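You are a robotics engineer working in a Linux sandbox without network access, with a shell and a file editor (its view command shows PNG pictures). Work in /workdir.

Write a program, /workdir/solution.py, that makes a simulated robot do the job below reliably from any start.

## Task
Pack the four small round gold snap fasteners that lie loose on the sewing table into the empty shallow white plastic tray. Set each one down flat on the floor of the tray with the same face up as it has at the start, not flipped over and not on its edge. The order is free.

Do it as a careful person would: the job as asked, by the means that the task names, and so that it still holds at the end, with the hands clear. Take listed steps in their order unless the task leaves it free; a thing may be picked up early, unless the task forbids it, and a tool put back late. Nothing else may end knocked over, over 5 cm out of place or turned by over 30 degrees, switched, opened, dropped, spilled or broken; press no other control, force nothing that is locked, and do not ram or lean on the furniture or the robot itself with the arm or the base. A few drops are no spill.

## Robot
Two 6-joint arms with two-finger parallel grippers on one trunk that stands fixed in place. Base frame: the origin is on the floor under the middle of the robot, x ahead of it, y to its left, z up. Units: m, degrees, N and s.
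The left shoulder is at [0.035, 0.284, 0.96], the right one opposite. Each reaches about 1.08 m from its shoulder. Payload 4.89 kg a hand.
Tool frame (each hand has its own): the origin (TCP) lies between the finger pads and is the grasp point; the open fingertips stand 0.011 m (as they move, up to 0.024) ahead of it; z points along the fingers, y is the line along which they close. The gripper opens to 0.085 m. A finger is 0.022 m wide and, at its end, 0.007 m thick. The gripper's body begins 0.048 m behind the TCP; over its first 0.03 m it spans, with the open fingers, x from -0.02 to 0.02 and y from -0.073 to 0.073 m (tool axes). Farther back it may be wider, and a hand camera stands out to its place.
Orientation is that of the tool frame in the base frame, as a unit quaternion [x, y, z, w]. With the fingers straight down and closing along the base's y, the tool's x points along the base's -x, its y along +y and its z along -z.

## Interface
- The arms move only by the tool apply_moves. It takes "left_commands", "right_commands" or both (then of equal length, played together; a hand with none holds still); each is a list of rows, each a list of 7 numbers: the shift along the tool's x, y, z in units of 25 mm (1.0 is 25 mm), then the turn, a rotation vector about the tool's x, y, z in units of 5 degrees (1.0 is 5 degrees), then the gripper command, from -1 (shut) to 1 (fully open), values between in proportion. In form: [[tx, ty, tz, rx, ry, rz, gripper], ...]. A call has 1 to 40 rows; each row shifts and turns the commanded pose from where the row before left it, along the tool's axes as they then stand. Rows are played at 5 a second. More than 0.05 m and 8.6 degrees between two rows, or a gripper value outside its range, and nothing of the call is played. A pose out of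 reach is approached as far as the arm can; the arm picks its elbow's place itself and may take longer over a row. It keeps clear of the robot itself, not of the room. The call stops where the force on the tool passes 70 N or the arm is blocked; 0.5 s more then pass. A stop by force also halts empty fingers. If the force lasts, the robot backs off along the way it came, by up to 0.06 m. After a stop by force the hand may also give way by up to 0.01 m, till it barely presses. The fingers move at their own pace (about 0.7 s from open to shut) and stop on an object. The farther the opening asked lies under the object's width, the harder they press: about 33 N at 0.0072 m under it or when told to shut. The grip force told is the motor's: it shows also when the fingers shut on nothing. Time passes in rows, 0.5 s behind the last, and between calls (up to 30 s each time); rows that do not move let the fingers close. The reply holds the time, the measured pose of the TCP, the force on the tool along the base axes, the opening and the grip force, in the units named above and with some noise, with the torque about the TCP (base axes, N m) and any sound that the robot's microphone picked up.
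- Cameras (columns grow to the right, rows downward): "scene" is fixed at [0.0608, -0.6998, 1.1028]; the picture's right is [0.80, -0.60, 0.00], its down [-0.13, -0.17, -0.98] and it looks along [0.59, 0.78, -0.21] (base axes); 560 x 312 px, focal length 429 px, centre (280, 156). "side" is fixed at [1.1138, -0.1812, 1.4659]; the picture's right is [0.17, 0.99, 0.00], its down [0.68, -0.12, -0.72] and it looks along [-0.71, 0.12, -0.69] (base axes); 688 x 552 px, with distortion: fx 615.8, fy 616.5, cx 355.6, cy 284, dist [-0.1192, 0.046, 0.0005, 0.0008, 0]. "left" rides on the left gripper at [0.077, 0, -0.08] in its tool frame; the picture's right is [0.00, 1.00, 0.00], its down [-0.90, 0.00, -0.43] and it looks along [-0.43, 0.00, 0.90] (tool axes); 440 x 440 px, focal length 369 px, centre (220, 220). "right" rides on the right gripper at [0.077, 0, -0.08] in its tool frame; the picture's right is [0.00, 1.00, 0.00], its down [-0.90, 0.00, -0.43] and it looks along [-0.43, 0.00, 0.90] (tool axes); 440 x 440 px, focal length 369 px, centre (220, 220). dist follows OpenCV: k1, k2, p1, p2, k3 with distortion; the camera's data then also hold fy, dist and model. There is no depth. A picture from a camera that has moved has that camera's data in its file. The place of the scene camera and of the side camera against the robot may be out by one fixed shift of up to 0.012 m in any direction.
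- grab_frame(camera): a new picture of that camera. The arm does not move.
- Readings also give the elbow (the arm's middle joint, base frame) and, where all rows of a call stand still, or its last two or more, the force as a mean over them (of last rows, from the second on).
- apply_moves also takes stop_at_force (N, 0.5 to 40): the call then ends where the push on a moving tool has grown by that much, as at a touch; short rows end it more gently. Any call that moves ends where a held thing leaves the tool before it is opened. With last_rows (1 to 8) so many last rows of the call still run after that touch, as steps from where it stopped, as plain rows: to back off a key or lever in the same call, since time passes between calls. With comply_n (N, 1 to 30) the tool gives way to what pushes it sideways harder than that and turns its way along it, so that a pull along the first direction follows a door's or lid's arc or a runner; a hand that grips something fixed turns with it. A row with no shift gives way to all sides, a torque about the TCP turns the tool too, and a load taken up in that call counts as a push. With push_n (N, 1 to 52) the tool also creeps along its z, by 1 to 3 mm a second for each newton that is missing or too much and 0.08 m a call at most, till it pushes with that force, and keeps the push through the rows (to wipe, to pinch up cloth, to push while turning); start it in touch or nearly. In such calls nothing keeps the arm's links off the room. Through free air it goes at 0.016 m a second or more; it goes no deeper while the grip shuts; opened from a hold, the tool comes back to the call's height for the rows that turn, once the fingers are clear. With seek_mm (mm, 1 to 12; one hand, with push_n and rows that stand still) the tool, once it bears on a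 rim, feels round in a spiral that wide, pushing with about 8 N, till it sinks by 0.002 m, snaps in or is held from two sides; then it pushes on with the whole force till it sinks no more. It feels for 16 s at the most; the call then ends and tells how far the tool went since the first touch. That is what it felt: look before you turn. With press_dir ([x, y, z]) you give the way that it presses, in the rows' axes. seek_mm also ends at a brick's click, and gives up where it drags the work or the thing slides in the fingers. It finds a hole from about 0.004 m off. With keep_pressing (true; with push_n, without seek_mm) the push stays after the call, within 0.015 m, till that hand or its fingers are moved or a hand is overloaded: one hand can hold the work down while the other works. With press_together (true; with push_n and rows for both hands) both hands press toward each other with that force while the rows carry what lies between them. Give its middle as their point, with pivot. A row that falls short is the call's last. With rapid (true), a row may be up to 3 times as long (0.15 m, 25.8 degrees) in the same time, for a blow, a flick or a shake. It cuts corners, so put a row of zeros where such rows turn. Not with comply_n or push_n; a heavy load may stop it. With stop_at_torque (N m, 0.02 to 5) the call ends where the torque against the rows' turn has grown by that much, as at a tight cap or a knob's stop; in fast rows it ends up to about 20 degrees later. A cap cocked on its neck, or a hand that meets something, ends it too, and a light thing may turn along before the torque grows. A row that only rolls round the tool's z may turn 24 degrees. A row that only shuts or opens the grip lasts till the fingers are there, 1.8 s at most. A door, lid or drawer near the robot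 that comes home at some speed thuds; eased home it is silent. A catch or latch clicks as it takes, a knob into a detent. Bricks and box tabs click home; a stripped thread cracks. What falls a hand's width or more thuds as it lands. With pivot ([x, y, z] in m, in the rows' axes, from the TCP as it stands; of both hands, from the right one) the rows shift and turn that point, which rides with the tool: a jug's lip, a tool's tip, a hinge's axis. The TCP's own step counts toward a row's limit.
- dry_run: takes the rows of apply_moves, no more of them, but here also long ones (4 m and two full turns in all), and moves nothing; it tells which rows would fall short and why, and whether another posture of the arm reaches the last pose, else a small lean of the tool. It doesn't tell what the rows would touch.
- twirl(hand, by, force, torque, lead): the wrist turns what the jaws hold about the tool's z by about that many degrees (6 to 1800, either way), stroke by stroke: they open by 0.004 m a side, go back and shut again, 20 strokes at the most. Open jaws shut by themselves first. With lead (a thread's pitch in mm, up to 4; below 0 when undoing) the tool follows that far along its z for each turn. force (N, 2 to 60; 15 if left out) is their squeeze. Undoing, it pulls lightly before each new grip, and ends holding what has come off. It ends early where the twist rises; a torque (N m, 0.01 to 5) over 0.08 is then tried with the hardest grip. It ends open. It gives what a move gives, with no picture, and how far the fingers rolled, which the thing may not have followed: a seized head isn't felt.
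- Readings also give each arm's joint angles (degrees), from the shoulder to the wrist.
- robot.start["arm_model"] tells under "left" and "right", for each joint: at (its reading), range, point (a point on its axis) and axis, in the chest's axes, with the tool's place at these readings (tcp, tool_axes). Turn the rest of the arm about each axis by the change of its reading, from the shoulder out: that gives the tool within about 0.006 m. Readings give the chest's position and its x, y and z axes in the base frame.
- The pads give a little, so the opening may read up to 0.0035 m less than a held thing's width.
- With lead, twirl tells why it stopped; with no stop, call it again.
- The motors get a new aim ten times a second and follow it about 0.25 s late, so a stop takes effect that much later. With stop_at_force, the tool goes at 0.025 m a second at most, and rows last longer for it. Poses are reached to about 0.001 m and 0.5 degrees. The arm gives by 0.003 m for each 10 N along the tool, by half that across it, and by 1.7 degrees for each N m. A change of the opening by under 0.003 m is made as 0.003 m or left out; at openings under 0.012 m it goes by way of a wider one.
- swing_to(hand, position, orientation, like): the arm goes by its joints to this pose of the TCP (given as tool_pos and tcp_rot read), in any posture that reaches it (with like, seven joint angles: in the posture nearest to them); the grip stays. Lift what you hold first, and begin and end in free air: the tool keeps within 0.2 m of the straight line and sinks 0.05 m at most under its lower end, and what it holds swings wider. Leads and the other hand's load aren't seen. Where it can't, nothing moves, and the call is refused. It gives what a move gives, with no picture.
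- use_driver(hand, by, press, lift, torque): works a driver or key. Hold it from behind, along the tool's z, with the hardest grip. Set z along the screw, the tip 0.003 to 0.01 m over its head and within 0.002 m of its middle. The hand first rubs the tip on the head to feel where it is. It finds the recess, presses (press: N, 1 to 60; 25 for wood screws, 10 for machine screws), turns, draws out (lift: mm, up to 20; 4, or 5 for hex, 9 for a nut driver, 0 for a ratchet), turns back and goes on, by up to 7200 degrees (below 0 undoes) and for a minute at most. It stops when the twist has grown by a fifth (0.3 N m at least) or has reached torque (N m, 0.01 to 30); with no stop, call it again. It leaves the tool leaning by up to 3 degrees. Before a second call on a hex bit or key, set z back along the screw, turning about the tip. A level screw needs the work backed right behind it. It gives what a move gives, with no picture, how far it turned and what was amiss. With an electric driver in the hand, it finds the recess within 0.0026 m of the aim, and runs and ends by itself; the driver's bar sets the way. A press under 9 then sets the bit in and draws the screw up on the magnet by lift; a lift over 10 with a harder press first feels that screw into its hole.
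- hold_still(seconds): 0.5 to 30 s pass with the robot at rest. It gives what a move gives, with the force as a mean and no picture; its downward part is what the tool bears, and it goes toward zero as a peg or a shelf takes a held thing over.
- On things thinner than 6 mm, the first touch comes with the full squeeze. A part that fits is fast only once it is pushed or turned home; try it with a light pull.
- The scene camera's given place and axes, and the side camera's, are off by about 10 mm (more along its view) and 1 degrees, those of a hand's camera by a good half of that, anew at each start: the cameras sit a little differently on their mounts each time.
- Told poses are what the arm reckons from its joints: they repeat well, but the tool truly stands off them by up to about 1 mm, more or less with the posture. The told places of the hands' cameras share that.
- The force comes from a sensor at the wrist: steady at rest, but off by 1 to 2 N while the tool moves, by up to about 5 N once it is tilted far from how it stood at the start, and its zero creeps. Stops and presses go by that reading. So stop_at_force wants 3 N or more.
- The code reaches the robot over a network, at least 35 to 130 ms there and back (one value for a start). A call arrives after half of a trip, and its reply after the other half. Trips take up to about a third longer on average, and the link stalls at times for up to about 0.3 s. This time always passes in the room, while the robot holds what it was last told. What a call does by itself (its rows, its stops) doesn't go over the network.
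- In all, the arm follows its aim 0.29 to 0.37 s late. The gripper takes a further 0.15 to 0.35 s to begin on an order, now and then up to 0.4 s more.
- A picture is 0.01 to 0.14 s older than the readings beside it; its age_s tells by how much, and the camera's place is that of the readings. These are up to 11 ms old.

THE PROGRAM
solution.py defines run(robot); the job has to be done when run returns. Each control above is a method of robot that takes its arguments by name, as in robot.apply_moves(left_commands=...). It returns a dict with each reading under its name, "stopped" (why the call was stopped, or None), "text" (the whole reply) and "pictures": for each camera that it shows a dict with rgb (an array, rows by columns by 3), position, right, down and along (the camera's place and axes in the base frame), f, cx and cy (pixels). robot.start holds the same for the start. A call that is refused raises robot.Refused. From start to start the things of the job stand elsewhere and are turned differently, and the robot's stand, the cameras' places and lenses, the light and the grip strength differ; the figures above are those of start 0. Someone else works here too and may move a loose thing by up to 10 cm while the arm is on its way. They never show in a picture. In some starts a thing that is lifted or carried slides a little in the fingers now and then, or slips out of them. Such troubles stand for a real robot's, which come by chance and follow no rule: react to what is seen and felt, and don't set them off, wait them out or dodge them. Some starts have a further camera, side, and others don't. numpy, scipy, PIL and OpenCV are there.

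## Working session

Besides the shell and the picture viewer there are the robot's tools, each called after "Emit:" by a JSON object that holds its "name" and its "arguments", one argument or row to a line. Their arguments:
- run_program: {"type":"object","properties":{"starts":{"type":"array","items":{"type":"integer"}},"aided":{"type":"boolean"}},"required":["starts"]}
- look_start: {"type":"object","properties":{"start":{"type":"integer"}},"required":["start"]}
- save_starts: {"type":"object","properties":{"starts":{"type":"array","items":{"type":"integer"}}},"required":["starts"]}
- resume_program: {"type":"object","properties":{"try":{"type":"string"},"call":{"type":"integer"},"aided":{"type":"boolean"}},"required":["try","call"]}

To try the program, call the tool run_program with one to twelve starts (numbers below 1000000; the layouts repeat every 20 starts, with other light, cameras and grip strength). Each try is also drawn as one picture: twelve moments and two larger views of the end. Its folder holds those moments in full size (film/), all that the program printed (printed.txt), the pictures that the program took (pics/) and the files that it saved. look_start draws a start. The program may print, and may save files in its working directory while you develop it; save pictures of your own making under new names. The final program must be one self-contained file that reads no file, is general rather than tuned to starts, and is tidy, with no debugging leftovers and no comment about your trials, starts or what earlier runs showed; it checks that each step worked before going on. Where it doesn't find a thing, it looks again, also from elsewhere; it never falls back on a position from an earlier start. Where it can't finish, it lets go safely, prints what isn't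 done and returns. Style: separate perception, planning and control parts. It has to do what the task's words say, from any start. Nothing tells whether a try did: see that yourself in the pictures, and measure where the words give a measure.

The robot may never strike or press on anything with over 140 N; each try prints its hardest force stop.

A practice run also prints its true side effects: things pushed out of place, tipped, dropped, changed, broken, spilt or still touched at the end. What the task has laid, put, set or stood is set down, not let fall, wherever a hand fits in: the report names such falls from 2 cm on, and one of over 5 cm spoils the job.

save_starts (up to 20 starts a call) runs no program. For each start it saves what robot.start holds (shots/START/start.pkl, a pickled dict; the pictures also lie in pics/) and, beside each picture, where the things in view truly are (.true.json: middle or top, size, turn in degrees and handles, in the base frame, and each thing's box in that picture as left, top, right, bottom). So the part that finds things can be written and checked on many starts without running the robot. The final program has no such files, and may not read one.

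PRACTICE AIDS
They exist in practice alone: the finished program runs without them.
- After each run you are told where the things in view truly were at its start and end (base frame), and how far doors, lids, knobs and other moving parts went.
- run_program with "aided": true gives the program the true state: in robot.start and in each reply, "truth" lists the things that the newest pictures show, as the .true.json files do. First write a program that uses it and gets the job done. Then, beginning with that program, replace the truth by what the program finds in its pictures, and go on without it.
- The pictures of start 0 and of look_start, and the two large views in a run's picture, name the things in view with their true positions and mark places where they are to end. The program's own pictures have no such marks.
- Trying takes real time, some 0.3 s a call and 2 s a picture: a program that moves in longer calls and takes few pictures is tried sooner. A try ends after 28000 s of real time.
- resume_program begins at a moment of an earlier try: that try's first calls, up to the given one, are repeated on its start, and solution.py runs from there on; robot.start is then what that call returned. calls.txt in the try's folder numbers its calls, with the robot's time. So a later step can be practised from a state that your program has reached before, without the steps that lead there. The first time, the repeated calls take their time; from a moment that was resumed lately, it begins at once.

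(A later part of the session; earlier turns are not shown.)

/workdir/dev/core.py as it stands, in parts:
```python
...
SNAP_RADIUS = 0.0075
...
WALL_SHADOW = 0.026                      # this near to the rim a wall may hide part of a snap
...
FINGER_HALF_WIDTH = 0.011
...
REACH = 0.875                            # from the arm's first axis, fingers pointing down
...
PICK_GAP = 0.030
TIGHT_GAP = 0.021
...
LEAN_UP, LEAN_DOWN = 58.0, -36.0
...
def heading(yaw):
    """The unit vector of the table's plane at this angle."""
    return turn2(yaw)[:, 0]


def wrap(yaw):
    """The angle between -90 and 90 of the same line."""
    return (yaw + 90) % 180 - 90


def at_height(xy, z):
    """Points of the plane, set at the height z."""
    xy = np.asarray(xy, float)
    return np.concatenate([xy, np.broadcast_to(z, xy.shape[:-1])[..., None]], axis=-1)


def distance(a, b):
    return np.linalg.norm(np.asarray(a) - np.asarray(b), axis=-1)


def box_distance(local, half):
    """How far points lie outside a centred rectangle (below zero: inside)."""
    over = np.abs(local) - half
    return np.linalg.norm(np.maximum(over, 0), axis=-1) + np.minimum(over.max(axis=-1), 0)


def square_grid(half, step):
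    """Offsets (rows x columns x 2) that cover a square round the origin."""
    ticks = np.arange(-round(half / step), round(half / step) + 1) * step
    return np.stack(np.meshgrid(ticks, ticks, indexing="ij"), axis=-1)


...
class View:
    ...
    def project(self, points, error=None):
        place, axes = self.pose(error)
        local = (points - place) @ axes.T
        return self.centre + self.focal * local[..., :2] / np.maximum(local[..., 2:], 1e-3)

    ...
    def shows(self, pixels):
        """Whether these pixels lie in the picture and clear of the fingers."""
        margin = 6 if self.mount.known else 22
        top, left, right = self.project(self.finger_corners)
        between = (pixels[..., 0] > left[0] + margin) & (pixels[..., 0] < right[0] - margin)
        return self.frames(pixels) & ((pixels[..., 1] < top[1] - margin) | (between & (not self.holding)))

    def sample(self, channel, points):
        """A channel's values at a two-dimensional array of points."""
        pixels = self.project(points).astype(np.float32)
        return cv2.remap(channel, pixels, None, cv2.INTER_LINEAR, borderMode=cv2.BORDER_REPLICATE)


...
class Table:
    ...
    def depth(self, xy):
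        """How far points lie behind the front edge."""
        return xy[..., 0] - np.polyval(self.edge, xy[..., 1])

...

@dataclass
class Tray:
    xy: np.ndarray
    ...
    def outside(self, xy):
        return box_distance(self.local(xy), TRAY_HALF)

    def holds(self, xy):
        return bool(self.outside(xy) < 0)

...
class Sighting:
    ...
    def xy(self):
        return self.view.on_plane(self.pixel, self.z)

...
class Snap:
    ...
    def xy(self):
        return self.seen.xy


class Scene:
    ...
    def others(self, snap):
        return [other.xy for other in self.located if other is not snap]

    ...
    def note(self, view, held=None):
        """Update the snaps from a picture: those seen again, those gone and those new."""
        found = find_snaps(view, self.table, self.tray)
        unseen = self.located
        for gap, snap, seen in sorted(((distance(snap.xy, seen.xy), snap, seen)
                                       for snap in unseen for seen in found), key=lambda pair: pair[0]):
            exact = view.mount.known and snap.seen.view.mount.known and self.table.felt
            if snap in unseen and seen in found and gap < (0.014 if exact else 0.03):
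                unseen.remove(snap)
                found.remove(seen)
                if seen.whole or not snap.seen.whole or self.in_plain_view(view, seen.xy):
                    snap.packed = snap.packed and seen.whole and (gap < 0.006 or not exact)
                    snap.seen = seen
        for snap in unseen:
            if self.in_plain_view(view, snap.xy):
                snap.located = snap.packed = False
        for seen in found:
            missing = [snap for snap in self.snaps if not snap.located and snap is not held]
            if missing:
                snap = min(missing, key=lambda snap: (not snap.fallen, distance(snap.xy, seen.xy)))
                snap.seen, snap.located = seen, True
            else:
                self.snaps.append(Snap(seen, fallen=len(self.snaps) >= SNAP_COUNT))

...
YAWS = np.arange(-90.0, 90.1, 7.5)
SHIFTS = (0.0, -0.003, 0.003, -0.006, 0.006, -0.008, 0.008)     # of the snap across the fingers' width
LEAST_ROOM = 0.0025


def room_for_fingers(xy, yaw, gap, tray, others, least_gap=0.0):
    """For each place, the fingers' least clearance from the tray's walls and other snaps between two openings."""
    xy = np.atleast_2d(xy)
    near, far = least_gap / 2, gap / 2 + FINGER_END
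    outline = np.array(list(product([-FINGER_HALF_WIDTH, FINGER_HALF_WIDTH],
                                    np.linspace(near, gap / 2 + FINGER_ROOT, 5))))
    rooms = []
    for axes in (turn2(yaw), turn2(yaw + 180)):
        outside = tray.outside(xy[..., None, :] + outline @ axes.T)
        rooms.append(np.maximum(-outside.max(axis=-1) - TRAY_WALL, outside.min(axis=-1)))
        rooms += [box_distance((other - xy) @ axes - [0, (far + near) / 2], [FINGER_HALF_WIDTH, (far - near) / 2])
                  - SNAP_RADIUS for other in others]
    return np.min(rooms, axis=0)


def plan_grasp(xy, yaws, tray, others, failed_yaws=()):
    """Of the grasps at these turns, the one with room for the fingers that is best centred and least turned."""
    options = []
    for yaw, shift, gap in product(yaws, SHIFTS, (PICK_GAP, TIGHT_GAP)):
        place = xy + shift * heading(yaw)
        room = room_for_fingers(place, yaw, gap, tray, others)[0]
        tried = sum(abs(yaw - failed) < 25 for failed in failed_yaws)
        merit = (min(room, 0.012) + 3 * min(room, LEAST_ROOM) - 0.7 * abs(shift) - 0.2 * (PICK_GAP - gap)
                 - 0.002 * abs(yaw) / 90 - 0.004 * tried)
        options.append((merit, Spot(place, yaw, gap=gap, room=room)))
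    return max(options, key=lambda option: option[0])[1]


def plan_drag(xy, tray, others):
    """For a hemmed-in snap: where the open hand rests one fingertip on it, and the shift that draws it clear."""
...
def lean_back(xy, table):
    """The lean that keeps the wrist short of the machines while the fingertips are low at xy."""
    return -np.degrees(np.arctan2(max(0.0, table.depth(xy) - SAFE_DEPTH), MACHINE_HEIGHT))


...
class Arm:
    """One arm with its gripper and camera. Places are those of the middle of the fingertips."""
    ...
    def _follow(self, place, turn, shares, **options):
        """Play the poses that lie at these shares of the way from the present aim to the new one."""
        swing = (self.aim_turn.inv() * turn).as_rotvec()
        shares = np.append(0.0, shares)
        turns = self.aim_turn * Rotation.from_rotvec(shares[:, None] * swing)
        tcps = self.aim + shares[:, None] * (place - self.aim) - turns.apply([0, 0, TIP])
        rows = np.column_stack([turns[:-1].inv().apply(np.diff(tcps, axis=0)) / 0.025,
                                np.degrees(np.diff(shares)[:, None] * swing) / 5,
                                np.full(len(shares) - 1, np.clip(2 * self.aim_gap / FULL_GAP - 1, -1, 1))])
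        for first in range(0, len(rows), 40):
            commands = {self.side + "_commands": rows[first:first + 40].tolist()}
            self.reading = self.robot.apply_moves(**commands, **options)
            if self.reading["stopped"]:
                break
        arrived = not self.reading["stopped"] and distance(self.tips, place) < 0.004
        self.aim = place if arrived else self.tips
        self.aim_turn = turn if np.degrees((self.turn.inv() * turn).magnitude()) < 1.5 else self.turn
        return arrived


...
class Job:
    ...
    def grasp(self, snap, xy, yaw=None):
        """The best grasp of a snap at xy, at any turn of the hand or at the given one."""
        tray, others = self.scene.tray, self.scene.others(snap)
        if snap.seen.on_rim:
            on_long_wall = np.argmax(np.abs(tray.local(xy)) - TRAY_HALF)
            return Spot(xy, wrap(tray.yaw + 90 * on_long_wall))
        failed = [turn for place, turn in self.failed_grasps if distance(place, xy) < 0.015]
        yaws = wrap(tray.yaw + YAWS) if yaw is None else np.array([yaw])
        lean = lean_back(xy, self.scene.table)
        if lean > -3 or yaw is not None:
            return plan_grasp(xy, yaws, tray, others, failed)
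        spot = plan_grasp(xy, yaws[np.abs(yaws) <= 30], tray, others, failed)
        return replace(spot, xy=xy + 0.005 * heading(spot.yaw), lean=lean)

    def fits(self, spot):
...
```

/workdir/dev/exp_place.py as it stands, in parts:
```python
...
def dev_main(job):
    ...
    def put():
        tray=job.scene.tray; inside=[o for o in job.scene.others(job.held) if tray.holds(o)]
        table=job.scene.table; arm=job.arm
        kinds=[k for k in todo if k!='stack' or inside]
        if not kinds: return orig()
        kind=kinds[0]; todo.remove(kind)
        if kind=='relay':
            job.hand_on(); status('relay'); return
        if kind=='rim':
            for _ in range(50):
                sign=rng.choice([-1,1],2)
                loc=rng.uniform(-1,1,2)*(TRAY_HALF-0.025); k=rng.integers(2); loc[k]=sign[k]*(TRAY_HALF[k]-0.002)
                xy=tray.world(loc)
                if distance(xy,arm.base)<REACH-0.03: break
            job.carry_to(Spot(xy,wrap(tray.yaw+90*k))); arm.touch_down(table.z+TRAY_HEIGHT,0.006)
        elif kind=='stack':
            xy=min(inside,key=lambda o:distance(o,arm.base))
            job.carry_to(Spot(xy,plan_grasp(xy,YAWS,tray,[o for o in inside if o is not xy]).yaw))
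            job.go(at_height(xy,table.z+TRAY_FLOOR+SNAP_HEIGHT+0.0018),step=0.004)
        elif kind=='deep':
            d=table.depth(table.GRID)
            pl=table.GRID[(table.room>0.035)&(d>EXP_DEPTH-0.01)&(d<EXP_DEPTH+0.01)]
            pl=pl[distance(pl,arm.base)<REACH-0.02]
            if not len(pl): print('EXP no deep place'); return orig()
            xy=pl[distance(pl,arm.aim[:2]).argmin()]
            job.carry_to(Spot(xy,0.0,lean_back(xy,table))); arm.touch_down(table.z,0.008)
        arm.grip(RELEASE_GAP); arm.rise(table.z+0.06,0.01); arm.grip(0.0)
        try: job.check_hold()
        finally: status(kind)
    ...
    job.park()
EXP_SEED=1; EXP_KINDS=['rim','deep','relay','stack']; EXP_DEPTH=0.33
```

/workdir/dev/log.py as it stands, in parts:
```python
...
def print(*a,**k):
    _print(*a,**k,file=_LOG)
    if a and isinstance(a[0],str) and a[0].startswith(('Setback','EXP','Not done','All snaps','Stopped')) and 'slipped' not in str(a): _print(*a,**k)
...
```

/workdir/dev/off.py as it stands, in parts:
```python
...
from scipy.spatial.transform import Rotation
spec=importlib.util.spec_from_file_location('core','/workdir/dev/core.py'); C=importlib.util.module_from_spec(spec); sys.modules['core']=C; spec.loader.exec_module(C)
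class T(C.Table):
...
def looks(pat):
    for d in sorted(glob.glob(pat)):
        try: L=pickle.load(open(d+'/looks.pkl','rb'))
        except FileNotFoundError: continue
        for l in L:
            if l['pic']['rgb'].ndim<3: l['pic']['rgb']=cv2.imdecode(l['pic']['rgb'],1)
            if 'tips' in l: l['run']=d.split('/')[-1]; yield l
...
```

View /workdir/pics/a.png

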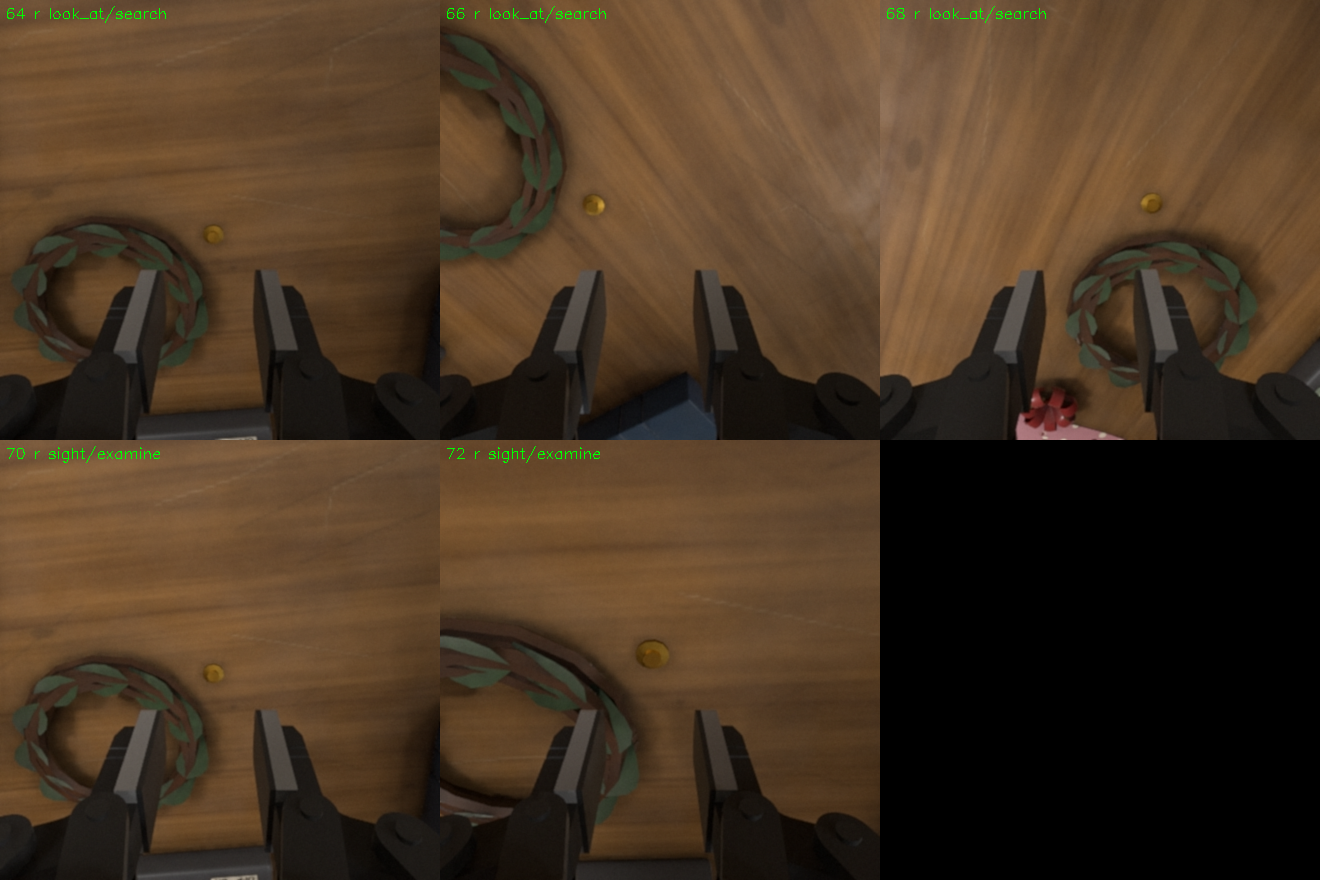

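```bash
cd /workdir && cat > dev/t12.py <<'EOF'
import pickle,sys,glob,numpy as np
from scipy.spatial.transform import Rotation as R
np.set_printoptions(precision=2,suppress=True,linewidth=200)
for d in sorted(glob.glob('runs/019*')+glob.glob('runs/016*')+glob.glob('runs/008*')):
    L=pickle.load(open(d+'/looks.pkl','rb')); out=[]
    for l in L:
        if 'turn' in l and 'look_at_tray' in l['stack'][:3]:
            e=np.degrees((R.from_quat(l['turn'])*R.from_quat([0,1,0,0]).inv()).as_rotvec())
            out.append(e)
    if out:
        out=np.array(out); print(d,len(out),'max',np.abs(out).max(axis=0),'last',out[-1], 'first',out[0])
EOF
python3 dev/t12.py; sed -n "585,594p;620,628p" runs/019_start2/log.txt | cut -c1-130
```

```text
runs/008_start15 4 max [0.23 0.23 0.23] last [ 0.11  0.   -0.23] first [0. 0. 0.]
runs/008_start16 4 max [0.11 0.34 0.23] last [-0.11 -0.34  0.11] first [ 0.11 -0.11 -0.23]
runs/008_start17 5 max [0.23 0.11 0.23] last [0.23 0.   0.11] first [ 0.23  0.   -0.11]
runs/008_start18 4 max [0.23 0.   0.23] last [-0.11  0.    0.11] first [ 0.23  0.   -0.23]
runs/008_start19 4 max [0.23 0.23 0.23] last [ 0.   -0.23 -0.11] first [ 0.    0.23 -0.11]
runs/008_start22 4 max [0.11 0.23 0.23] last [ 0.   -0.11  0.  ] first [-0.11 -0.23  0.23]
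runs/016_start13 4 max [0.11 0.34 0.23] last [-0.11 -0.34 -0.11] first [0.11 0.23 0.23]
runs/016_start18 5 max [0.23 0.23 0.23] last [-0.23 -0.23 -0.23] first [0.23 0.   0.  ]
runs/016_start2 9 max [0.34 0.34 0.23] last [ 0.   -0.34  0.  ] first [0.11 0.11 0.11]
runs/016_start7 7 max [0.23 0.23 0.46] last [-0.11  0.23 -0.11] first [-0.11  0.   -0.23]
runs/016_start9 6 max [0.34 0.34 0.23] last [-0.23 -0.23 -0.11] first [-0.23 -0.34  0.11]
runs/019_start0 7 max [0.11 0.34 0.34] last [-0.11 -0.11 -0.11] first [ 0.   -0.23 -0.11]
runs/019_start2 4 max [0.34 0.23 0.34] last [ 0.   -0.11 -0.34] first [-0.34  0.    0.11]
runs/019_start9 9 max [0.34 0.23 0.34] last [-0.11  0.   -0.34] first [ 0.   -0.23  0.11]
    find_snaps -> []
352 678.2 left 22 [0.4991, 0.5199, 1.1251] gap 0.0302 0.0 F [0.0, -0.6, -0.2]  
353 682.2 right 16 [0.7034, -0.1855, 0.954] gap 0.0302 0.1 F [0.9, 1.1, -0.3]  
354 look right ['look_at', 'search', 'look_everywhere'] s(0.781,-0.135,0.802 t0) s(0.903,0.191,0.002 t0) s(0.525,0.048,0.806 t0) s
    find_snaps -> [S(0.7788,-0.1365 c1.01)]
355 684.7 right 8 [0.7175, -0.3692, 0.9538] gap 0.0302 0.1 F [0.8, 1.6, -1.1]  
356 look right ['look_at', 'search', 'look_everywhere'] s(0.781,-0.135,0.802 t0) s(0.903,0.191,0.002 t0) s(0.525,0.048,0.806 t0) s
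    find_snaps -> []
357 687.2 right 8 [0.7322, -0.5532, 0.954] gap 0.0302 0.0 F [0.8, 2.0, 0.3]  
Setback: the right hand didn't get to its aim
    find_snaps -> [S(0.7864,-0.1417 c0.97), S(0.5267,0.0473 c0.88), S(0.5270,-0.0065 c0.86)]
    find_snaps -> []
    find_snaps -> [S(0.7738,-0.1374 c0.95), S(0.5234,-0.0084 c0.86), S(0.5227,0.0437 c0.86)]
    find_snaps -> [S(0.7745,-0.1334 c0.91), S(0.5238,-0.0055 c0.82), S(0.5230,0.0469 c0.84)]
375 723.3 right 19 [0.5154, -0.0723, 0.9529] gap 0.0302 0.0 F [0.5, 1.7, -0.7]  
376 look right ['look_at', 'search', 'look_everywhere'] s(0.781,-0.135,0.802 t0) s(0.903,0.191,0.002 t0) s(0.525,0.048,0.806 t0) s
    find_snaps -> [S(0.5245,0.0438 c0.95), S(0.5251,-0.0074 c0.90)]
377 731.6 right 37 [0.5062, 0.1177, 0.9531] gap 0.0302 0.0 F [0.7, 0.8, -0.2]  
Setback: the right hand didn't get to its aim
```

```bash
cd /workdir && python3 - <<'EOF'
p='dev/core.py'; s=open(p).read()
def rep(a,b):
    global s
    assert s.count(a)==1,(s.count(a),a)
    s=s.replace(a,b)
rep('''                snap = min(missing, key=lambda snap: (not snap.fallen, distance(snap.xy, seen.xy)))
''','''                snap = min(missing, key=lambda snap: (distance(snap.xy, seen.xy) > 0.02, not snap.fallen,
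                                                      distance(snap.xy, seen.xy)))
''')
rep('''        arrived = not self.reading["stopped"] and distance(self.tips, place) < 0.004
        self.aim = place if arrived else self.tips
''','''        miss = distance(self.tips, place)
        arrived = not self.reading["stopped"] and miss < 0.004 + 0.01 * distance(place, self.aim)
        self.aim = place if arrived and miss < 0.0012 else self.tips
''')
rep('''@dataclass
class Attitude:''','''def find_clutter(seen, tray):
    """Places round a snap where neither bare wood nor the tray shows."""
    view, places = seen.view, seen.xy + square_grid(0.04, 0.004)
    points = at_height(places, seen.z)
    covered = (view.sample(view.wood, points) < 0.5) & view.shows(view.project(points))
    apart = (distance(places, seen.xy) > 0.013) & (tray.outside(places) > WALL_SHADOW)
    return list(places[covered & apart & (seen.table.depth(places) > 0.03)])


@dataclass
class Attitude:''')
rep('''        rooms += [box_distance((other - xy) @ axes - [0, (far + near) / 2], [FINGER_HALF_WIDTH, (far - near) / 2])
                  - SNAP_RADIUS for other in others]
''','''        local = (np.reshape(others, (-1,) + (1,) * (xy.ndim - 1) + (2,)) - xy) @ axes - [0, (far + near) / 2]
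        rooms += list(box_distance(local, [FINGER_HALF_WIDTH, (far - near) / 2]) - SNAP_RADIUS)
''')
rep('''def plan_grasp(xy, yaws, tray, others, failed_yaws=()):
    """Of the grasps at these turns, the one with room for the fingers that is best centred and least turned."""
    options = []
    for yaw, shift, gap in product(yaws, SHIFTS, (PICK_GAP, TIGHT_GAP)):
        place = xy + shift * heading(yaw)
        room = room_for_fingers(place, yaw, gap, tray, others)[0]
        tried = sum(abs(yaw - failed) < 25 for failed in failed_yaws)
        merit = (min(room, 0.012) + 3 * min(room, LEAST_ROOM) - 0.7 * abs(shift) - 0.2 * (PICK_GAP - gap)
''','''def plan_grasp(xy, yaws, shifts, tray, others, clutter, failed_yaws):
    """Of the grasps at these turns, the one with room for the fingers that is best centred and least turned."""
    options = []
    for yaw, shift, gap in product(yaws, shifts, (PICK_GAP, TIGHT_GAP)):
        place = xy + shift * heading(yaw)
        room = room_for_fingers(place, yaw, gap, tray, others)[0]
        ease = room_for_fingers(place, yaw, gap, tray, others + clutter)[0] if clutter else room
        tried = sum(abs(yaw - failed) < 25 for failed in failed_yaws)
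        merit = (min(ease, 0.012) + 3 * min(room, LEAST_ROOM) - 0.7 * abs(shift) - 0.2 * (PICK_GAP - gap)
''')
rep('''        yaws = wrap(tray.yaw + YAWS) if yaw is None else np.array([yaw])
        lean = lean_back(xy, self.scene.table)
        if lean > -3 or yaw is not None:
            return plan_grasp(xy, yaws, tray, others, failed)
        spot = plan_grasp(xy, yaws[np.abs(yaws) <= 30], tray, others, failed)
        return replace(spot, xy=xy + 0.005 * heading(spot.yaw), lean=lean)
''','''        clutter = find_clutter(snap.seen, tray) if failed else []
        yaws = wrap(tray.yaw + YAWS) if yaw is None else np.array([yaw])
        lean = lean_back(xy, self.scene.table)
        if lean > -3 or yaw is not None:
            return plan_grasp(xy, yaws, SHIFTS, tray, others, clutter, failed)
        yaws = yaws[lean > LEAN_DOWN * np.cos(np.radians(yaws))]
        spot = plan_grasp(xy, yaws, [LEAN_SHIFT], tray, others, clutter, failed)
        return replace(spot, lean=lean / np.cos(np.radians(spot.yaw)))
''')
rep('''LEAST_ROOM = 0.0025
''','''LEAN_SHIFT = 0.006                                              # brings it to the low corner of leaning fingers
LEAST_ROOM = 0.0025
''')
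open(p,'w').write(s)
p='dev/exp_place.py'; s=open(p).read()
rep("inside=[o for o in job.scene.others(job.held) if tray.holds(o)]","inside=[o.xy for o in job.scene.packed]")
rep("plan_grasp(xy,YAWS,tray,[o for o in inside if o is not xy])","plan_grasp(xy,YAWS,[0],tray,[o for o in inside if o is not xy],[],[])")
rep("if distance(xy,arm.base)<REACH-0.03: break","if distance(xy,arm.base)<REACH-0.03 and table.depth(xy)>0.1: break")
rep("EXP_KINDS=['rim','deep','relay','stack']","EXP_KINDS=['deep','rim','rim','stack']")
open(p,'w').write(s)
EOF
cat >> dev/log.py <<'EOF'
_follow0=Arm._follow
def _follow1(self,place,turn,shares,**o):
    a=self.aim; ok=_follow0(self,place,turn,shares,**o)
    if not self.reading['stopped'] and distance(self.tips,place)>0.0012: print('    MISS %.1f mm of %.0f'%(1000*distance(self.tips,place),1000*distance(a,place)),1000*(self.tips-place))
    return ok
Arm._follow=_follow1
EOF
cat dev/core.py dev/log.py dev/exp_place.py > solution.py; python3 -c "
import solution as S,numpy as np
t=S.Tray(np.array([.6,0]),10.)
print(S.room_for_fingers(np.array([.6,0]),0,.03,t,[]),S.room_for_fingers(np.array([.6,0]),0,.03,t,[np.array([.62,0]),np.array([.6,.04])]), S.plan_drag(np.array([.66,.04]),t,[np.array([.62,0])]), S.plan_drag(np.array([.66,.04]),t,[]))"; rm -f log.txt
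```

```text
[0.0127] [0.0015] (Spot(0.6625,0.0684 yaw -5.0 lean 0 gap 0.050 room 0.0034), array([-0.0338, -0.0091])) (Spot(0.6625,0.0684 yaw -5.0 lean 0 gap 0.050 room 0.0034), array([-0.0338, -0.0091]))
```

Emit:
{"name": "run_program", "arguments": {
  "starts": [2,9,13,6],
  "aided": true
}}

```text
start 2: the program ran to its end; ended at 942 s after 453 calls; force stops 0; side effects: none; picture: runs/020_start2/film.png
truly, at the start (base frame, m): snap fastener middle [0.514, -0.092, 0.802], turned 25.0 degrees; pod tray top [0.509, 0.021, 0.804], turned -87.0 degrees; snap fastener middle [0.648, -0.222, 0.802], turned -110.0 degrees; snap fastener middle [0.575, 0.452, 0.802], turned 50.0 degrees; snap fastener middle [0.611, 0.225, 0.802], turned 65.0 degrees; pod tray middle [0.509, 0.021, 0.817], turned -87.0 degrees; pincushion middle [0.742, 0.325, 0.831], turned 96.0 degrees; leather tab middle [0.761, 0.227, 0.801], turned -174.0 degrees; sewing machine stitch length dial middle [0.863, 0.367, 1.015], turned to 60.0 degrees (shut 0.0, open 120.0); snap press lever middle [0.839, 0.083, 1.08], turned to -0.0 degrees (shut 0.0, open 40.0); sewing machine power switch middle [0.828, 0.384, 0.838], slid to 0.0 (shut 0.0, open 0.018); quilted coaster middle [0.742, 0.476, 0.802], turned 96.0 degrees; snap press ram middle [0.856, 0.085, 0.938], slid to -0.0 (shut 0.0, open 0.06); sewing machine hand wheel middle [0.934, 0.311, 1.015], turned to -0.0 degrees (shut 0.0, open 360.0); little wreath middle [0.834, -0.208, 0.811], turned 96.0 degrees; sewing machine middle [0.914, 0.513, 0.943], turned -84.0 degrees
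truly, at the end (base frame, m): snap fastener middle [0.523, 0.048, 0.806], turned 32.0 degrees; pod tray top [0.51, 0.02, 0.804], turned -87.0 degrees; snap fastener middle [0.489, -0.007, 0.806], turned 60.0 degrees; snap fastener middle [0.488, 0.047, 0.806], turned 45.0 degrees; snap fastener middle [0.527, -0.005, 0.806], turned 69.0 degrees; quilted coaster middle [0.742, 0.476, 0.802], turned 96.0 degrees; quilted coaster middle [0.728, 0.615, 0.802], turned 96.0 degrees; sewing machine stitch length dial middle [0.863, 0.367, 1.015], turned to 60.0 degrees (shut 0.0, open 120.0); thimble middle [0.683, 0.711, 0.811], turned 96.0 degrees; pincushion middle [0.742, 0.325, 0.831], turned 96.0 degrees
truly, parts that move: sewing machine stitch length dial turns from 0 (shut) to 120 (open) degrees: 60 at the start, 60 to 60 on the way, 60 at the end; snap press lever turns from 0 (shut) to 40 (open) degrees: -0 at the start, -0 to -0 on the way, -0 at the end; sewing machine power switch slides from 0 (shut) to 18 (open) mm: 0 at the start, 0 to 0 on the way, 0 at the end; snap press ram slides from 0 (shut) to 60 (open) mm: -0 at the start, -0 to -0 on the way, -0 at the end; sewing machine hand wheel turns from 0 (shut) to 360 (open) degrees: -0 at the start, -0 to -0 on the way, -0 at the end; glue gun stand switch slides from 0 (shut) to 18 (open) mm: 0 at the start, 0 to 0 on the way, 0 at the end
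EXP deep (117,2 z2 t0) (258,292 z2 t180) (-424,86 z2 t0) (-196,113 z2 t0)
EXP rim (117,2 z2 t0) (-61,-10 z11 t90) (-424,86 z2 t0) (-196,113 z2 t0)
EXP rim (25,9 z6 t180) (-61,-10 z11 t90) (-424,86 z2 t0) (-196,113 z2 t0)
EXP stack (-28,17 z6 t0) (-65,-10 z11 t90) (-27,16 z11 t0) (-199,114 z2 t0)
All snaps lie in the tray.
EXP end (-27,17 z6 t0) (26,-19 z6 t0) (-28,-18 z6 t0) (26,19 z6 t0)

start 9: the program ran to its end; ended at 958 s after 535 calls; force stops 0; side effects: none; picture: runs/020_start9/film.png
truly, at the start (base frame, m): snap fastener middle [0.563, -0.113, 0.802], turned -107.0 degrees; pod tray top [0.67, 0.047, 0.804], turned 128.0 degrees; snap fastener middle [0.71, -0.221, 0.802], turned -44.0 degrees; snap fastener middle [0.488, 0.22, 0.802], turned -161.0 degrees; snap fastener middle [0.707, 0.328, 0.802], turned 119.0 degrees; sewing machine stitch length dial middle [0.914, 0.354, 1.015], turned to 60.0 degrees (shut 0.0, open 120.0); pincushion middle [0.792, 0.313, 0.831], turned 95.0 degrees; sewing machine run button middle [0.919, 0.354, 0.91], slid to -0.0 (shut 0.0, open 0.004); pod tray middle [0.67, 0.047, 0.817], turned 128.0 degrees; sewing machine power switch middle [0.879, 0.371, 0.838], slid to 0.0 (shut 0.0, open 0.018); quilted coaster middle [0.794, 0.464, 0.802], turned 95.0 degrees; sewing machine hand wheel middle [0.984, 0.297, 1.015], turned to -0.0 degrees (shut 0.0, open 360.0); leather tab middle [0.811, 0.214, 0.801], turned -175.0 degrees; snap press lever middle [0.887, 0.07, 1.08], turned to -0.0 degrees (shut 0.0, open 40.0); little wreath middle [0.88, -0.221, 0.811], turned 95.0 degrees; sewing machine middle [0.966, 0.499, 0.943], turned -85.0 degrees
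truly, at the end (base frame, m): snap fastener middle [0.604, 0.045, 0.837], turned -77.0 degrees; pod tray top [0.67, 0.047, 0.804], turned 128.0 degrees; snap fastener middle [0.671, 0.015, 0.806], turned -133.0 degrees; snap fastener middle [0.705, 0.029, 0.806], turned -134.0 degrees; snap fastener middle [0.619, 0.025, 0.837], turned 150.0 degrees; quilted coaster middle [0.794, 0.464, 0.802], turned 95.0 degrees
truly, parts that move: sewing machine stitch length dial turns from 0 (shut) to 120 (open) degrees: 60 at the start, 60 to 60 on the way, 60 at the end; sewing machine run button slides from 0 (shut) to 4 (open) mm: -0 at the start, -0 to -0 on the way, -0 at the end; sewing machine power switch slides from 0 (shut) to 18 (open) mm: 0 at the start, 0 to 0 on the way, 0 at the end; sewing machine hand wheel turns from 0 (shut) to 360 (open) degrees: -0 at the start, -0 to -0 on the way, -0 at the end; snap press lever turns from 0 (shut) to 40 (open) degrees: -0 at the start, -0 to -0 on the way, -0 at the end; snap press ram slides from 0 (shut) to 60 (open) mm: -0 at the start, -0 to -0 on the way, -0 at the end; glue gun stand switch slides from 0 (shut) to 18 (open) mm: 0 at the start, 0 to 0 on the way, 0 at the end; glue gun trigger slides from 0 (shut) to 12 (open) mm: -0 at the start, -0 to -0 on the way, -0 at the end
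EXP deep (51,-183 z2 t0) (306,-19 z2 t180) (-257,-37 z2 t0) (-208,202 z2 t0)
Setback: the fingers didn't come down beside the snap
Setback: a snap isn't where it was
EXP rim (-48,-53 z37 t0) (188,-211 z2 t180) (-257,-37 z2 t0) (-208,202 z2 t0)
EXP rim (-49,-53 z37 t0) (188,-211 z2 t180) (-257,-37 z2 t0) (-23,-54 z37 t0)
Setback: the fingers didn't come down beside the snap
Setback: the fingers didn't come down beside the snap
Setback: the fingers didn't come down beside the snap
Setback: the fingers didn't come down beside the snap
Setback: the fingers didn't come down beside the snap
Setback: the fingers didn't come down beside the snap
Setback: the fingers didn't come down beside the snap
Setback: the fingers didn't come down beside the snap
Setback: the fingers didn't come down beside the snap
Setback: the fingers didn't come down beside the snap
Setback: the snap isn't where it was left
EXP stack (-39,-55 z37 t0) (36,15 z11 t0) (36,15 z6 t0) (-14,-55 z37 t0)
Setback: the fingers didn't come down beside the snap
Setback: the fingers didn't come down beside the snap
Setback: a snap isn't where it was
Setback: a snap isn't where it was
Setback: a snap isn't where it was
Setback: a snap isn't where it was
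Setback: a snap isn't where it was
Not done: 2 of the snaps aren't packed.
EXP end (-38,-50 z37 t0) (27,-16 z6 t0) (37,20 z6 t0) (-13,-51 z37 t0)

start 13: the program ran to its end; ended at 1002 s after 514 calls; force stops 0; side effects: none; picture: runs/020_start13/film.png
truly, at the start (base frame, m): snap fastener middle [0.616, -0.259, 0.802], turned 12.0 degrees; pod tray top [0.625, -0.027, 0.804], turned -140.0 degrees; snap fastener middle [0.729, -0.278, 0.802], turned -110.0 degrees; snap fastener middle [0.62, 0.2, 0.802], turned 105.0 degrees; snap fastener middle [0.616, 0.238, 0.802], turned -26.0 degrees; gift bow middle [0.828, -0.419, 0.811], turned 90.0 degrees; pod tray middle [0.625, -0.027, 0.817], turned -140.0 degrees; little wreath middle [0.869, -0.289, 0.811], turned 90.0 degrees; pincushion middle [0.832, 0.251, 0.831], turned 90.0 degrees; leather tab middle [0.841, 0.151, 0.801], turned 180.0 degrees; snap press lever middle [0.903, 0.0, 1.08], turned to -0.0 degrees (shut 0.0, open 40.0); calico remnant middle [0.905, -0.549, 0.801], its own corners [[1.035, -0.654, 0.801], [1.04, -0.454, 0.801], [0.782, -0.448, 0.801], [0.777, -0.648, 0.801]], 100% lying open; sewing machine stitch length dial middle [0.957, 0.28, 1.015], turned to 60.0 degrees (shut 0.0, open 120.0); snap press ram middle [0.92, 0.0, 0.938], slid to -0.0 (shut 0.0, open 0.06)
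truly, at the end (base frame, m): snap fastener middle [0.634, 0.005, 0.806], turned -152.0 degrees; pod tray top [0.625, -0.027, 0.804], turned -140.0 degrees; snap fastener middle [0.83, -0.276, 0.802], turned -114.0 degrees; snap fastener middle [0.659, -0.016, 0.806], turned 68.0 degrees; snap fastener middle [0.616, -0.058, 0.806], turned 29.0 degrees
truly, parts that move: snap press lever turns from 0 (shut) to 40 (open) degrees: -0 at the start, -0 to -0 on the way, -0 at the end; sewing machine stitch length dial turns from 0 (shut) to 120 (open) degrees: 60 at the start, 60 to 60 on the way, 60 at the end; snap press ram slides from 0 (shut) to 60 (open) mm: -0 at the start, -0 to -0 on the way, -0 at the end; glue gun trigger slides from 0 (shut) to 12 (open) mm: -0 at the start, -0 to -0 on the way, -0 at the end; sewing machine power switch slides from 0 (shut) to 18 (open) mm: 0 at the start, 0 to 0 on the way, 0 at the end; sewing machine hand wheel turns from 0 (shut) to 360 (open) degrees: -0 at the start, -0 to -0 on the way, -0 at the end; sewing machine bobbin slide plate slides from 0 (shut) to 40 (open) mm: 0 at the start, 0 to 0 on the way, 0 at the end; glue gun stand switch slides from 0 (shut) to 18 (open) mm: 0 at the start, 0 to 0 on the way, 0 at the end
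EXP deep (-161,-177 z2 t0) (-7,-327 z2 t0) (134,174 z2 t0) (155,206 z2 t0)
Setback: the fingers didn't come down beside the snap
Setback: the fingers didn't come down beside the snap
EXP rim (44,117 z7 t90) (-7,-327 z2 t0) (134,174 z2 t0) (155,206 z2 t0)
EXP rim (44,117 z7 t90) (-7,-327 z2 t0) (134,174 z2 t0) (22,95 z2 t180)
EXP stack (36,-12 z11 t0) (-3,-323 z2 t0) (33,-14 z6 t0) (30,99 z2 t180)
Setback: the snap isn't where it was left
Setback: the snap isn't where it was left
Setback: the fingers didn't come down beside the snap
Setback: the fingers didn't come down beside the snap
Setback: the fingers didn't come down beside the snap
Setback: the fingers didn't come down beside the snap
Not done: 1 of the snaps aren't packed.
EXP end (28,17 z6 t0) (-3,-324 z2 t0) (34,-15 z6 t0) (-26,-20 z6 t0)

start 6: the program ran to its end; ended at 430 s after 232 calls; force stops 0; side effects: none; picture: runs/020_start6/film.png
truly, at the start (base frame, m): snap fastener middle [0.558, -0.044, 0.802], turned 19.0 degrees; pod tray top [0.664, 0.077, 0.804], turned 71.0 degrees; snap fastener middle [0.594, -0.137, 0.802], turned -1.0 degrees; snap fastener middle [0.761, 0.224, 0.802], turned -50.0 degrees; snap fastener middle [0.529, 0.096, 0.802], turned -111.0 degrees; pod tray middle [0.664, 0.077, 0.817], turned 71.0 degrees; snap press lever middle [0.911, -0.004, 1.08], turned to -0.0 degrees (shut 0.0, open 40.0); pincushion middle [0.846, 0.248, 0.831], turned 88.0 degrees; snap press ram middle [0.929, -0.004, 0.938], slid to -0.0 (shut 0.0, open 0.06); sewing machine stitch length dial middle [0.972, 0.275, 1.015], turned to 60.0 degrees (shut 0.0, open 120.0); leather tab middle [0.853, 0.148, 0.801], turned 178.0 degrees; little wreath middle [0.871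, -0.293, 0.811], turned 88.0 degrees
truly, at the end (base frame, m): snap fastener middle [0.687, 0.098, 0.806], turned 8.0 degrees; pod tray top [0.664, 0.077, 0.804], turned 70.0 degrees; snap fastener middle [0.635, 0.057, 0.806], turned -42.0 degrees; snap fastener middle [0.67, 0.047, 0.806], turned -62.0 degrees; snap fastener middle [0.656, 0.109, 0.806], turned -120.0 degrees
truly, parts that move: snap press lever turns from 0 (shut) to 40 (open) degrees: -0 at the start, -0 to -0 on the way, -0 at the end; snap press ram slides from 0 (shut) to 60 (open) mm: -0 at the start, -0 to -0 on the way, -0 at the end; sewing machine stitch length dial turns from 0 (shut) to 120 (open) degrees: 60 at the start, 60 to 60 on the way, 60 at the end; glue gun stand switch slides from 0 (shut) to 18 (open) mm: 0 at the start, 0 to 0 on the way, 0 at the end; sewing machine hand wheel turns from 0 (shut) to 360 (open) degrees: -0 at the start, -0 to -0 on the way, -0 at the end; sewing machine run button slides from 0 (shut) to 4 (open) mm: -0 at the start, -0 to -0 on the way, -0 at the end; sewing machine power switch slides from 0 (shut) to 18 (open) mm: 0 at the start, 0 to 0 on the way, 0 at the end
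EXP deep (-154,55 z2 t0) (-154,-229 z2 t0) (165,-50 z2 t0) (-31,128 z2 t0)
EXP rim (-154,55 z2 t0) (-90,-16 z37 t0) (165,-50 z2 t0) (-31,128 z2 t0)
EXP rim (-149,58 z2 t0) (84,22 z37 t0) (170,-46 z2 t0) (-26,131 z2 t0)
EXP stack (-149,59 z2 t0) (84,22 z37 t0) (-27,-18 z6 t0) (-27,-20 z11 t0)
Setback: a snap isn't where it was
Setback: a snap isn't where it was
All snaps lie in the tray.
EXP end (27,-17 z6 t0) (-29,19 z6 t0) (-27,-18 z6 t0) (27,16 z6 t0)
```

```bash
cd /workdir && cp dev/core.py dev/core_v6.py && cp dev/core.py solution.py; f=runs/020_start9/log.txt; n=$(grep -n "didn't come down" $f | sed -n 2p | cut -d: -f1); sed -n "$((n-22)),$((n+24))p" $f | cut -c1-230
```

```text
159 306.8 left 25 [0.7054, 0.0292, 0.8722] gap 0.0297 0.0 F [-0.8, -0.3, -0.3]  
160 look left ['sight', 'examine', 'advance'] s(0.604,0.045,0.837 t0) s(0.625,-0.238,0.802 t180) s(0.705,0.030,0.806 t0) s(0.619,0.025,0.837 t0) p(0.670,0.047,0.817 t0)
    find_snaps -> [S(0.7049,0.0294 c1.06), S(0.6196,0.0239 c0.94 RIM)]
    find_attitude -> Att(stud up 0.7052,0.0297 stud 0 misfit 0.051 relief 0.460)
161 311.3 left 18 [0.6509, 0.0453, 0.9935] gap 0.0297 0.1 F [-0.3, -0.1, -0.6]  
162 look left ['look_at_tray', 'advance', 'work'] s(0.604,0.045,0.837 t0) s(0.625,-0.238,0.802 t180) s(0.705,0.030,0.806 t0) s(0.619,0.025,0.837 t0) p(0.670,0.047,0.817 t0)
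    find_tray -> Tray(0.6704,0.0478 -52.1 seen 0.86 sup 0.92 weak 0.78)
    find_snaps -> [S(0.7056,0.0296 c0.99), S(0.6179,0.0237 c1.23 RIM), S(0.6022,0.0449 c1.19 RIM)]
163 312.5 left 2 [0.6508, 0.0472, 0.9933] gap 0.0297 0.0 F [-0.6, -0.3, -0.1]  
164 look left ['look_at_tray', 'work', 'run'] s(0.604,0.045,0.837 t0) s(0.625,-0.238,0.802 t180) s(0.705,0.030,0.806 t0) s(0.619,0.025,0.837 t0) p(0.670,0.047,0.817 t0)
    find_tray -> Tray(0.6706,0.0477 -52.4 seen 0.86 sup 0.94 weak 0.84)
    find_snaps -> [S(0.7057,0.0294 c1.00), S(0.6179,0.0235 c1.22 RIM), S(0.6024,0.0446 c1.22 RIM)]
165 314.0 left 3 [0.6781, 0.0231, 0.9533] gap 0.0297 0.1 F [-0.7, -0.2, -0.4]  
166 look left ['sight', 'examine', 'advance'] s(0.604,0.045,0.837 t0) s(0.625,-0.238,0.802 t180) s(0.705,0.030,0.806 t0) s(0.619,0.025,0.837 t0) p(0.670,0.047,0.817 t0)
    find_snaps -> [S(0.7058,0.0295 c1.01), S(0.6182,0.0237 c1.21 RIM), S(0.6024,0.0450 c1.19 RIM)]
167 316.6 left 9 [0.666, 0.0605, 0.8722] gap 0.0297 0.1 F [-0.6, -0.1, -0.3]  
168 look left ['sight', 'examine', 'advance'] s(0.604,0.045,0.837 t0) s(0.625,-0.238,0.802 t180) s(0.705,0.030,0.806 t0) s(0.619,0.025,0.837 t0) p(0.670,0.047,0.817 t0)
    find_snaps -> [S(0.7056,0.0293 c1.07), S(0.6023,0.0449 c1.11 RIM), S(0.6182,0.0238 c1.09 RIM)]
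    find_attitude -> Att(stud up 0.6184,0.0239 stud 0 misfit 0.085 relief 0.715)
169 318.1 left 4 [0.6194, 0.0234, 0.872] gap 0.0297 0.1 F [-0.7, -0.3, -0.1]  
170 319.0 left 1 [0.6187, 0.0232, 0.8682] gap 0.0297 0.0 F [-0.8, 0.6, -0.2]  
171 321.1 left 14 [0.6188, 0.0231, 0.8627] gap 0.0297 0.1 F [-0.5, -0.4, 0.7] stopped in row 8 (left hand): the force on the tool changed by as much 
Setback: the fingers didn't come down beside the snap
172 322.1 left 2 [0.6185, 0.0231, 0.8715] gap 0.0297 0.1 F [-0.7, -0.2, -1.0]  
173 324.6 left 9 [0.6507, 0.0484, 0.993] gap 0.0297 0.3 F [-0.6, -0.5, -0.5]  
174 look left ['look_at_tray', 'work', 'run'] s(0.604,0.045,0.837 t0) s(0.625,-0.238,0.802 t180) s(0.705,0.030,0.806 t0) s(0.619,0.025,0.837 t0) p(0.670,0.047,0.817 t0)
    find_tray -> Tray(0.6707,0.0478 -52.4 seen 0.86 sup 0.94 weak 0.84)
    find_snaps -> [S(0.7058,0.0295 c0.99), S(0.6181,0.0237 c1.24 RIM), S(0.6024,0.0446 c1.21 RIM)]
175 326.1 left 3 [0.678, 0.0249, 0.9529] gap 0.0297 0.1 F [-0.6, 0.1, -0.3]  
    MISS 1.4 mm of 54 [-0.0382  1.2391 -0.7   ]
176 look left ['sight', 'examine', 'advance'] s(0.604,0.045,0.837 t0) s(0.625,-0.238,0.802 t180) s(0.705,0.030,0.806 t0) s(0.619,0.025,0.837 t0) p(0.670,0.047,0.817 t0)
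    find_snaps -> [S(0.7056,0.0294 c1.01), S(0.6179,0.0236 c1.21 RIM), S(0.6022,0.0448 c1.18 RIM)]
177 328.6 left 9 [0.6654, 0.0594, 0.8723] gap 0.0297 0.0 F [-0.6, -0.3, -0.1]  
178 look left ['sight', 'examine', 'advance'] s(0.604,0.045,0.837 t0) s(0.625,-0.238,0.802 t180) s(0.705,0.030,0.806 t0) s(0.619,0.025,0.837 t0) p(0.670,0.047,0.817 t0)
    find_snaps -> [S(0.7056,0.0291 c1.08), S(0.6020,0.0449 c1.12 RIM), S(0.6180,0.0237 c1.10 RIM)]
    find_attitude -> Att(stud up 0.6182,0.0238 stud 0 misfit 0.089 relief 0.690)
179 330.2 left 4 [0.6184, 0.0234, 0.872] gap 0.0297 0.1 F [-0.1, 0.1, -0.7]  
180 331.1 left 1 [0.6181, 0.0234, 0.8688] gap 0.0297 0.1 F [-0.6, -0.6, 0.1]  
181 333.1 left 14 [0.6182, 0.0231, 0.8629] gap 0.0297 0.1 F [-0.3, -0.3, 1.2] stopped in row 7 (left hand): the force on the tool changed by as much 
Setback: the fingers didn't come down beside the snap
182 334.2 left 2 [0.6183, 0.0231, 0.8713] gap 0.0297 0.1 F [-0.4, -0.4, -0.7]  
183 336.6 left 9 [0.6507, 0.048, 0.9927] gap 0.0297 0.1 F [-0.7, -0.2, -0.8]  
184 look left ['look_at_tray', 'work', 'run'] s(0.604,0.045,0.837 t0) s(0.625,-0.238,0.802 t180) s(0.705,0.030,0.806 t0) s(0.619,0.025,0.837 t0) p(0.670,0.047,0.817 t0)
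    find_tray -> Tray(0.6708,0.0477 -52.2 seen 0.86 sup 0.94 weak 0.84)
    find_snaps -> [S(0.7059,0.0293 c0.99), S(0.6180,0.0233 c1.27 RIM), S(0.6025,0.0444 c1.21 RIM)]
185 338.1 left 3 [0.6621, 0.0447, 0.9528] gap 0.0297 0.0 F [-1.2, 0.0, 0.0]  
186 look left ['sight', 'examine', 'advance'] s(0.604,0.045,0.837 t0) s(0.625,-0.238,0.802 t180) s(0.705,0.030,0.806 t0) s(0.619,0.025,0.837 t0) p(0.670,0.047,0.817 t0)
```

```bash
cd /workdir && f=runs/020_start13/log.txt; grep -B5 "didn't come down" $f | cut -c1-170 | head -50; grep -c MISS runs/020_*/log.txt; grep MISS runs/020_start6/log.txt | head -20
```

```text
    plan_grasp -> Spot(0.8366,-0.2751 yaw 2.0 lean 0 gap 0.030 room 0.2019)
    plan_turning_place -> [ 0.708 -0.276]
    plan_grasp -> Spot(0.8306,-0.2753 yaw -84.0 lean 0 gap 0.030 room 0.1838)
44 92.0 right 30 [0.8306, -0.2758, 0.8705] gap 0.03 0.2 F [0.3, 0.1, 0.1]  
45 94.0 right 8 [0.8309, -0.2758, 0.8454] gap 0.03 0.5 F [-0.5, 0.0, 2.0] stopped in row 7 (right hand): the force on the tool changed by as muc 
Setback: the fingers didn't come down beside the snap
--
    plan_grasp -> Spot(0.8367,-0.2765 yaw -13.0 lean 0 gap 0.021 room 0.2014)
    plan_turning_place -> [ 0.708 -0.276]
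    plan_grasp -> Spot(0.8308,-0.2751 yaw 72.0 lean 0 gap 0.021 room 0.1880)
55 113.4 right 8 [0.8308, -0.2745, 0.8717] gap 0.0207 0.0 F [-0.1, -0.2, 0.0]  
56 115.5 right 8 [0.8308, -0.2748, 0.8462] gap 0.0207 0.5 F [-0.3, 0.2, 1.6] stopped in row 8 (right hand): the force on the tool changed by as muc 
Setback: the fingers didn't come down beside the snap
--
    plan_grasp -> Spot(0.8368,-0.2755 yaw -4.9 lean 0 gap 0.030 room 0.2381)
    plan_turning_place -> [ 0.708 -0.276]
    plan_grasp -> Spot(0.8308,-0.2750 yaw 72.0 lean 0 gap 0.021 room 0.2344)
283 565.3 right 8 [0.8308, -0.2746, 0.8716] gap 0.0207 0.0 F [-0.1, 0.6, 0.5]  
284 567.4 right 8 [0.8309, -0.2745, 0.846] gap 0.0207 0.3 F [-0.8, 0.6, 1.5] stopped in row 8 (right hand): the force on the tool changed by as muc 
Setback: the fingers didn't come down beside the snap
--
    plan_grasp -> Spot(0.8365,-0.2769 yaw -19.9 lean 0 gap 0.030 room 0.2449)
    plan_turning_place -> [ 0.708 -0.276]
    plan_grasp -> Spot(0.8309,-0.2749 yaw 78.0 lean 0 gap 0.021 room 0.2354)
294 586.5 right 9 [0.831, -0.275, 0.8713] gap 0.0207 0.1 F [-0.4, -0.2, 0.2]  
295 588.6 right 8 [0.8311, -0.2749, 0.8459] gap 0.0213 0.4 F [-0.3, 0.3, 1.7] stopped in row 8 (right hand): the force on the tool changed by as muc 
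Setback: the fingers didn't come down beside the snap
--
    plan_grasp -> Spot(0.8365,-0.2770 yaw -19.9 lean 0 gap 0.030 room 0.2450)
    plan_turning_place -> [ 0.708 -0.276]
    plan_grasp -> Spot(0.8308,-0.2750 yaw 72.0 lean 0 gap 0.021 room 0.2344)
305 607.8 right 8 [0.8302, -0.2746, 0.8715] gap 0.0207 0.1 F [-0.2, 0.1, 0.0]  
306 609.9 right 8 [0.8305, -0.2742, 0.846] gap 0.0213 0.4 F [-0.6, -0.1, 2.0] stopped in row 8 (right hand): the force on the tool changed by as muc 
Setback: the fingers didn't come down beside the snap
--
    plan_grasp -> Spot(0.8364,-0.2771 yaw -19.9 lean 0 gap 0.030 room 0.2450)
    plan_turning_place -> [ 0.708 -0.276]
    plan_grasp -> Spot(0.8307,-0.2750 yaw 72.0 lean 0 gap 0.021 room 0.2344)
316 628.8 right 8 [0.8311, -0.2748, 0.8712] gap 0.0207 0.1 F [-0.6, -0.5, 0.4]  
317 630.9 right 8 [0.8311, -0.2749, 0.8459] gap 0.0213 0.2 F [-0.5, 0.5, 1.7] stopped in row 8 (right hand): the force on the tool changed by as muc 
Setback: the fingers didn't come down beside the snap
runs/020_start13/log.txt:53
runs/020_start2/log.txt:8
runs/020_start6/log.txt:1
runs/020_start9/log.txt:38
    MISS 1.3 mm of 52 [-0.5186  1.1135 -0.3001]
```

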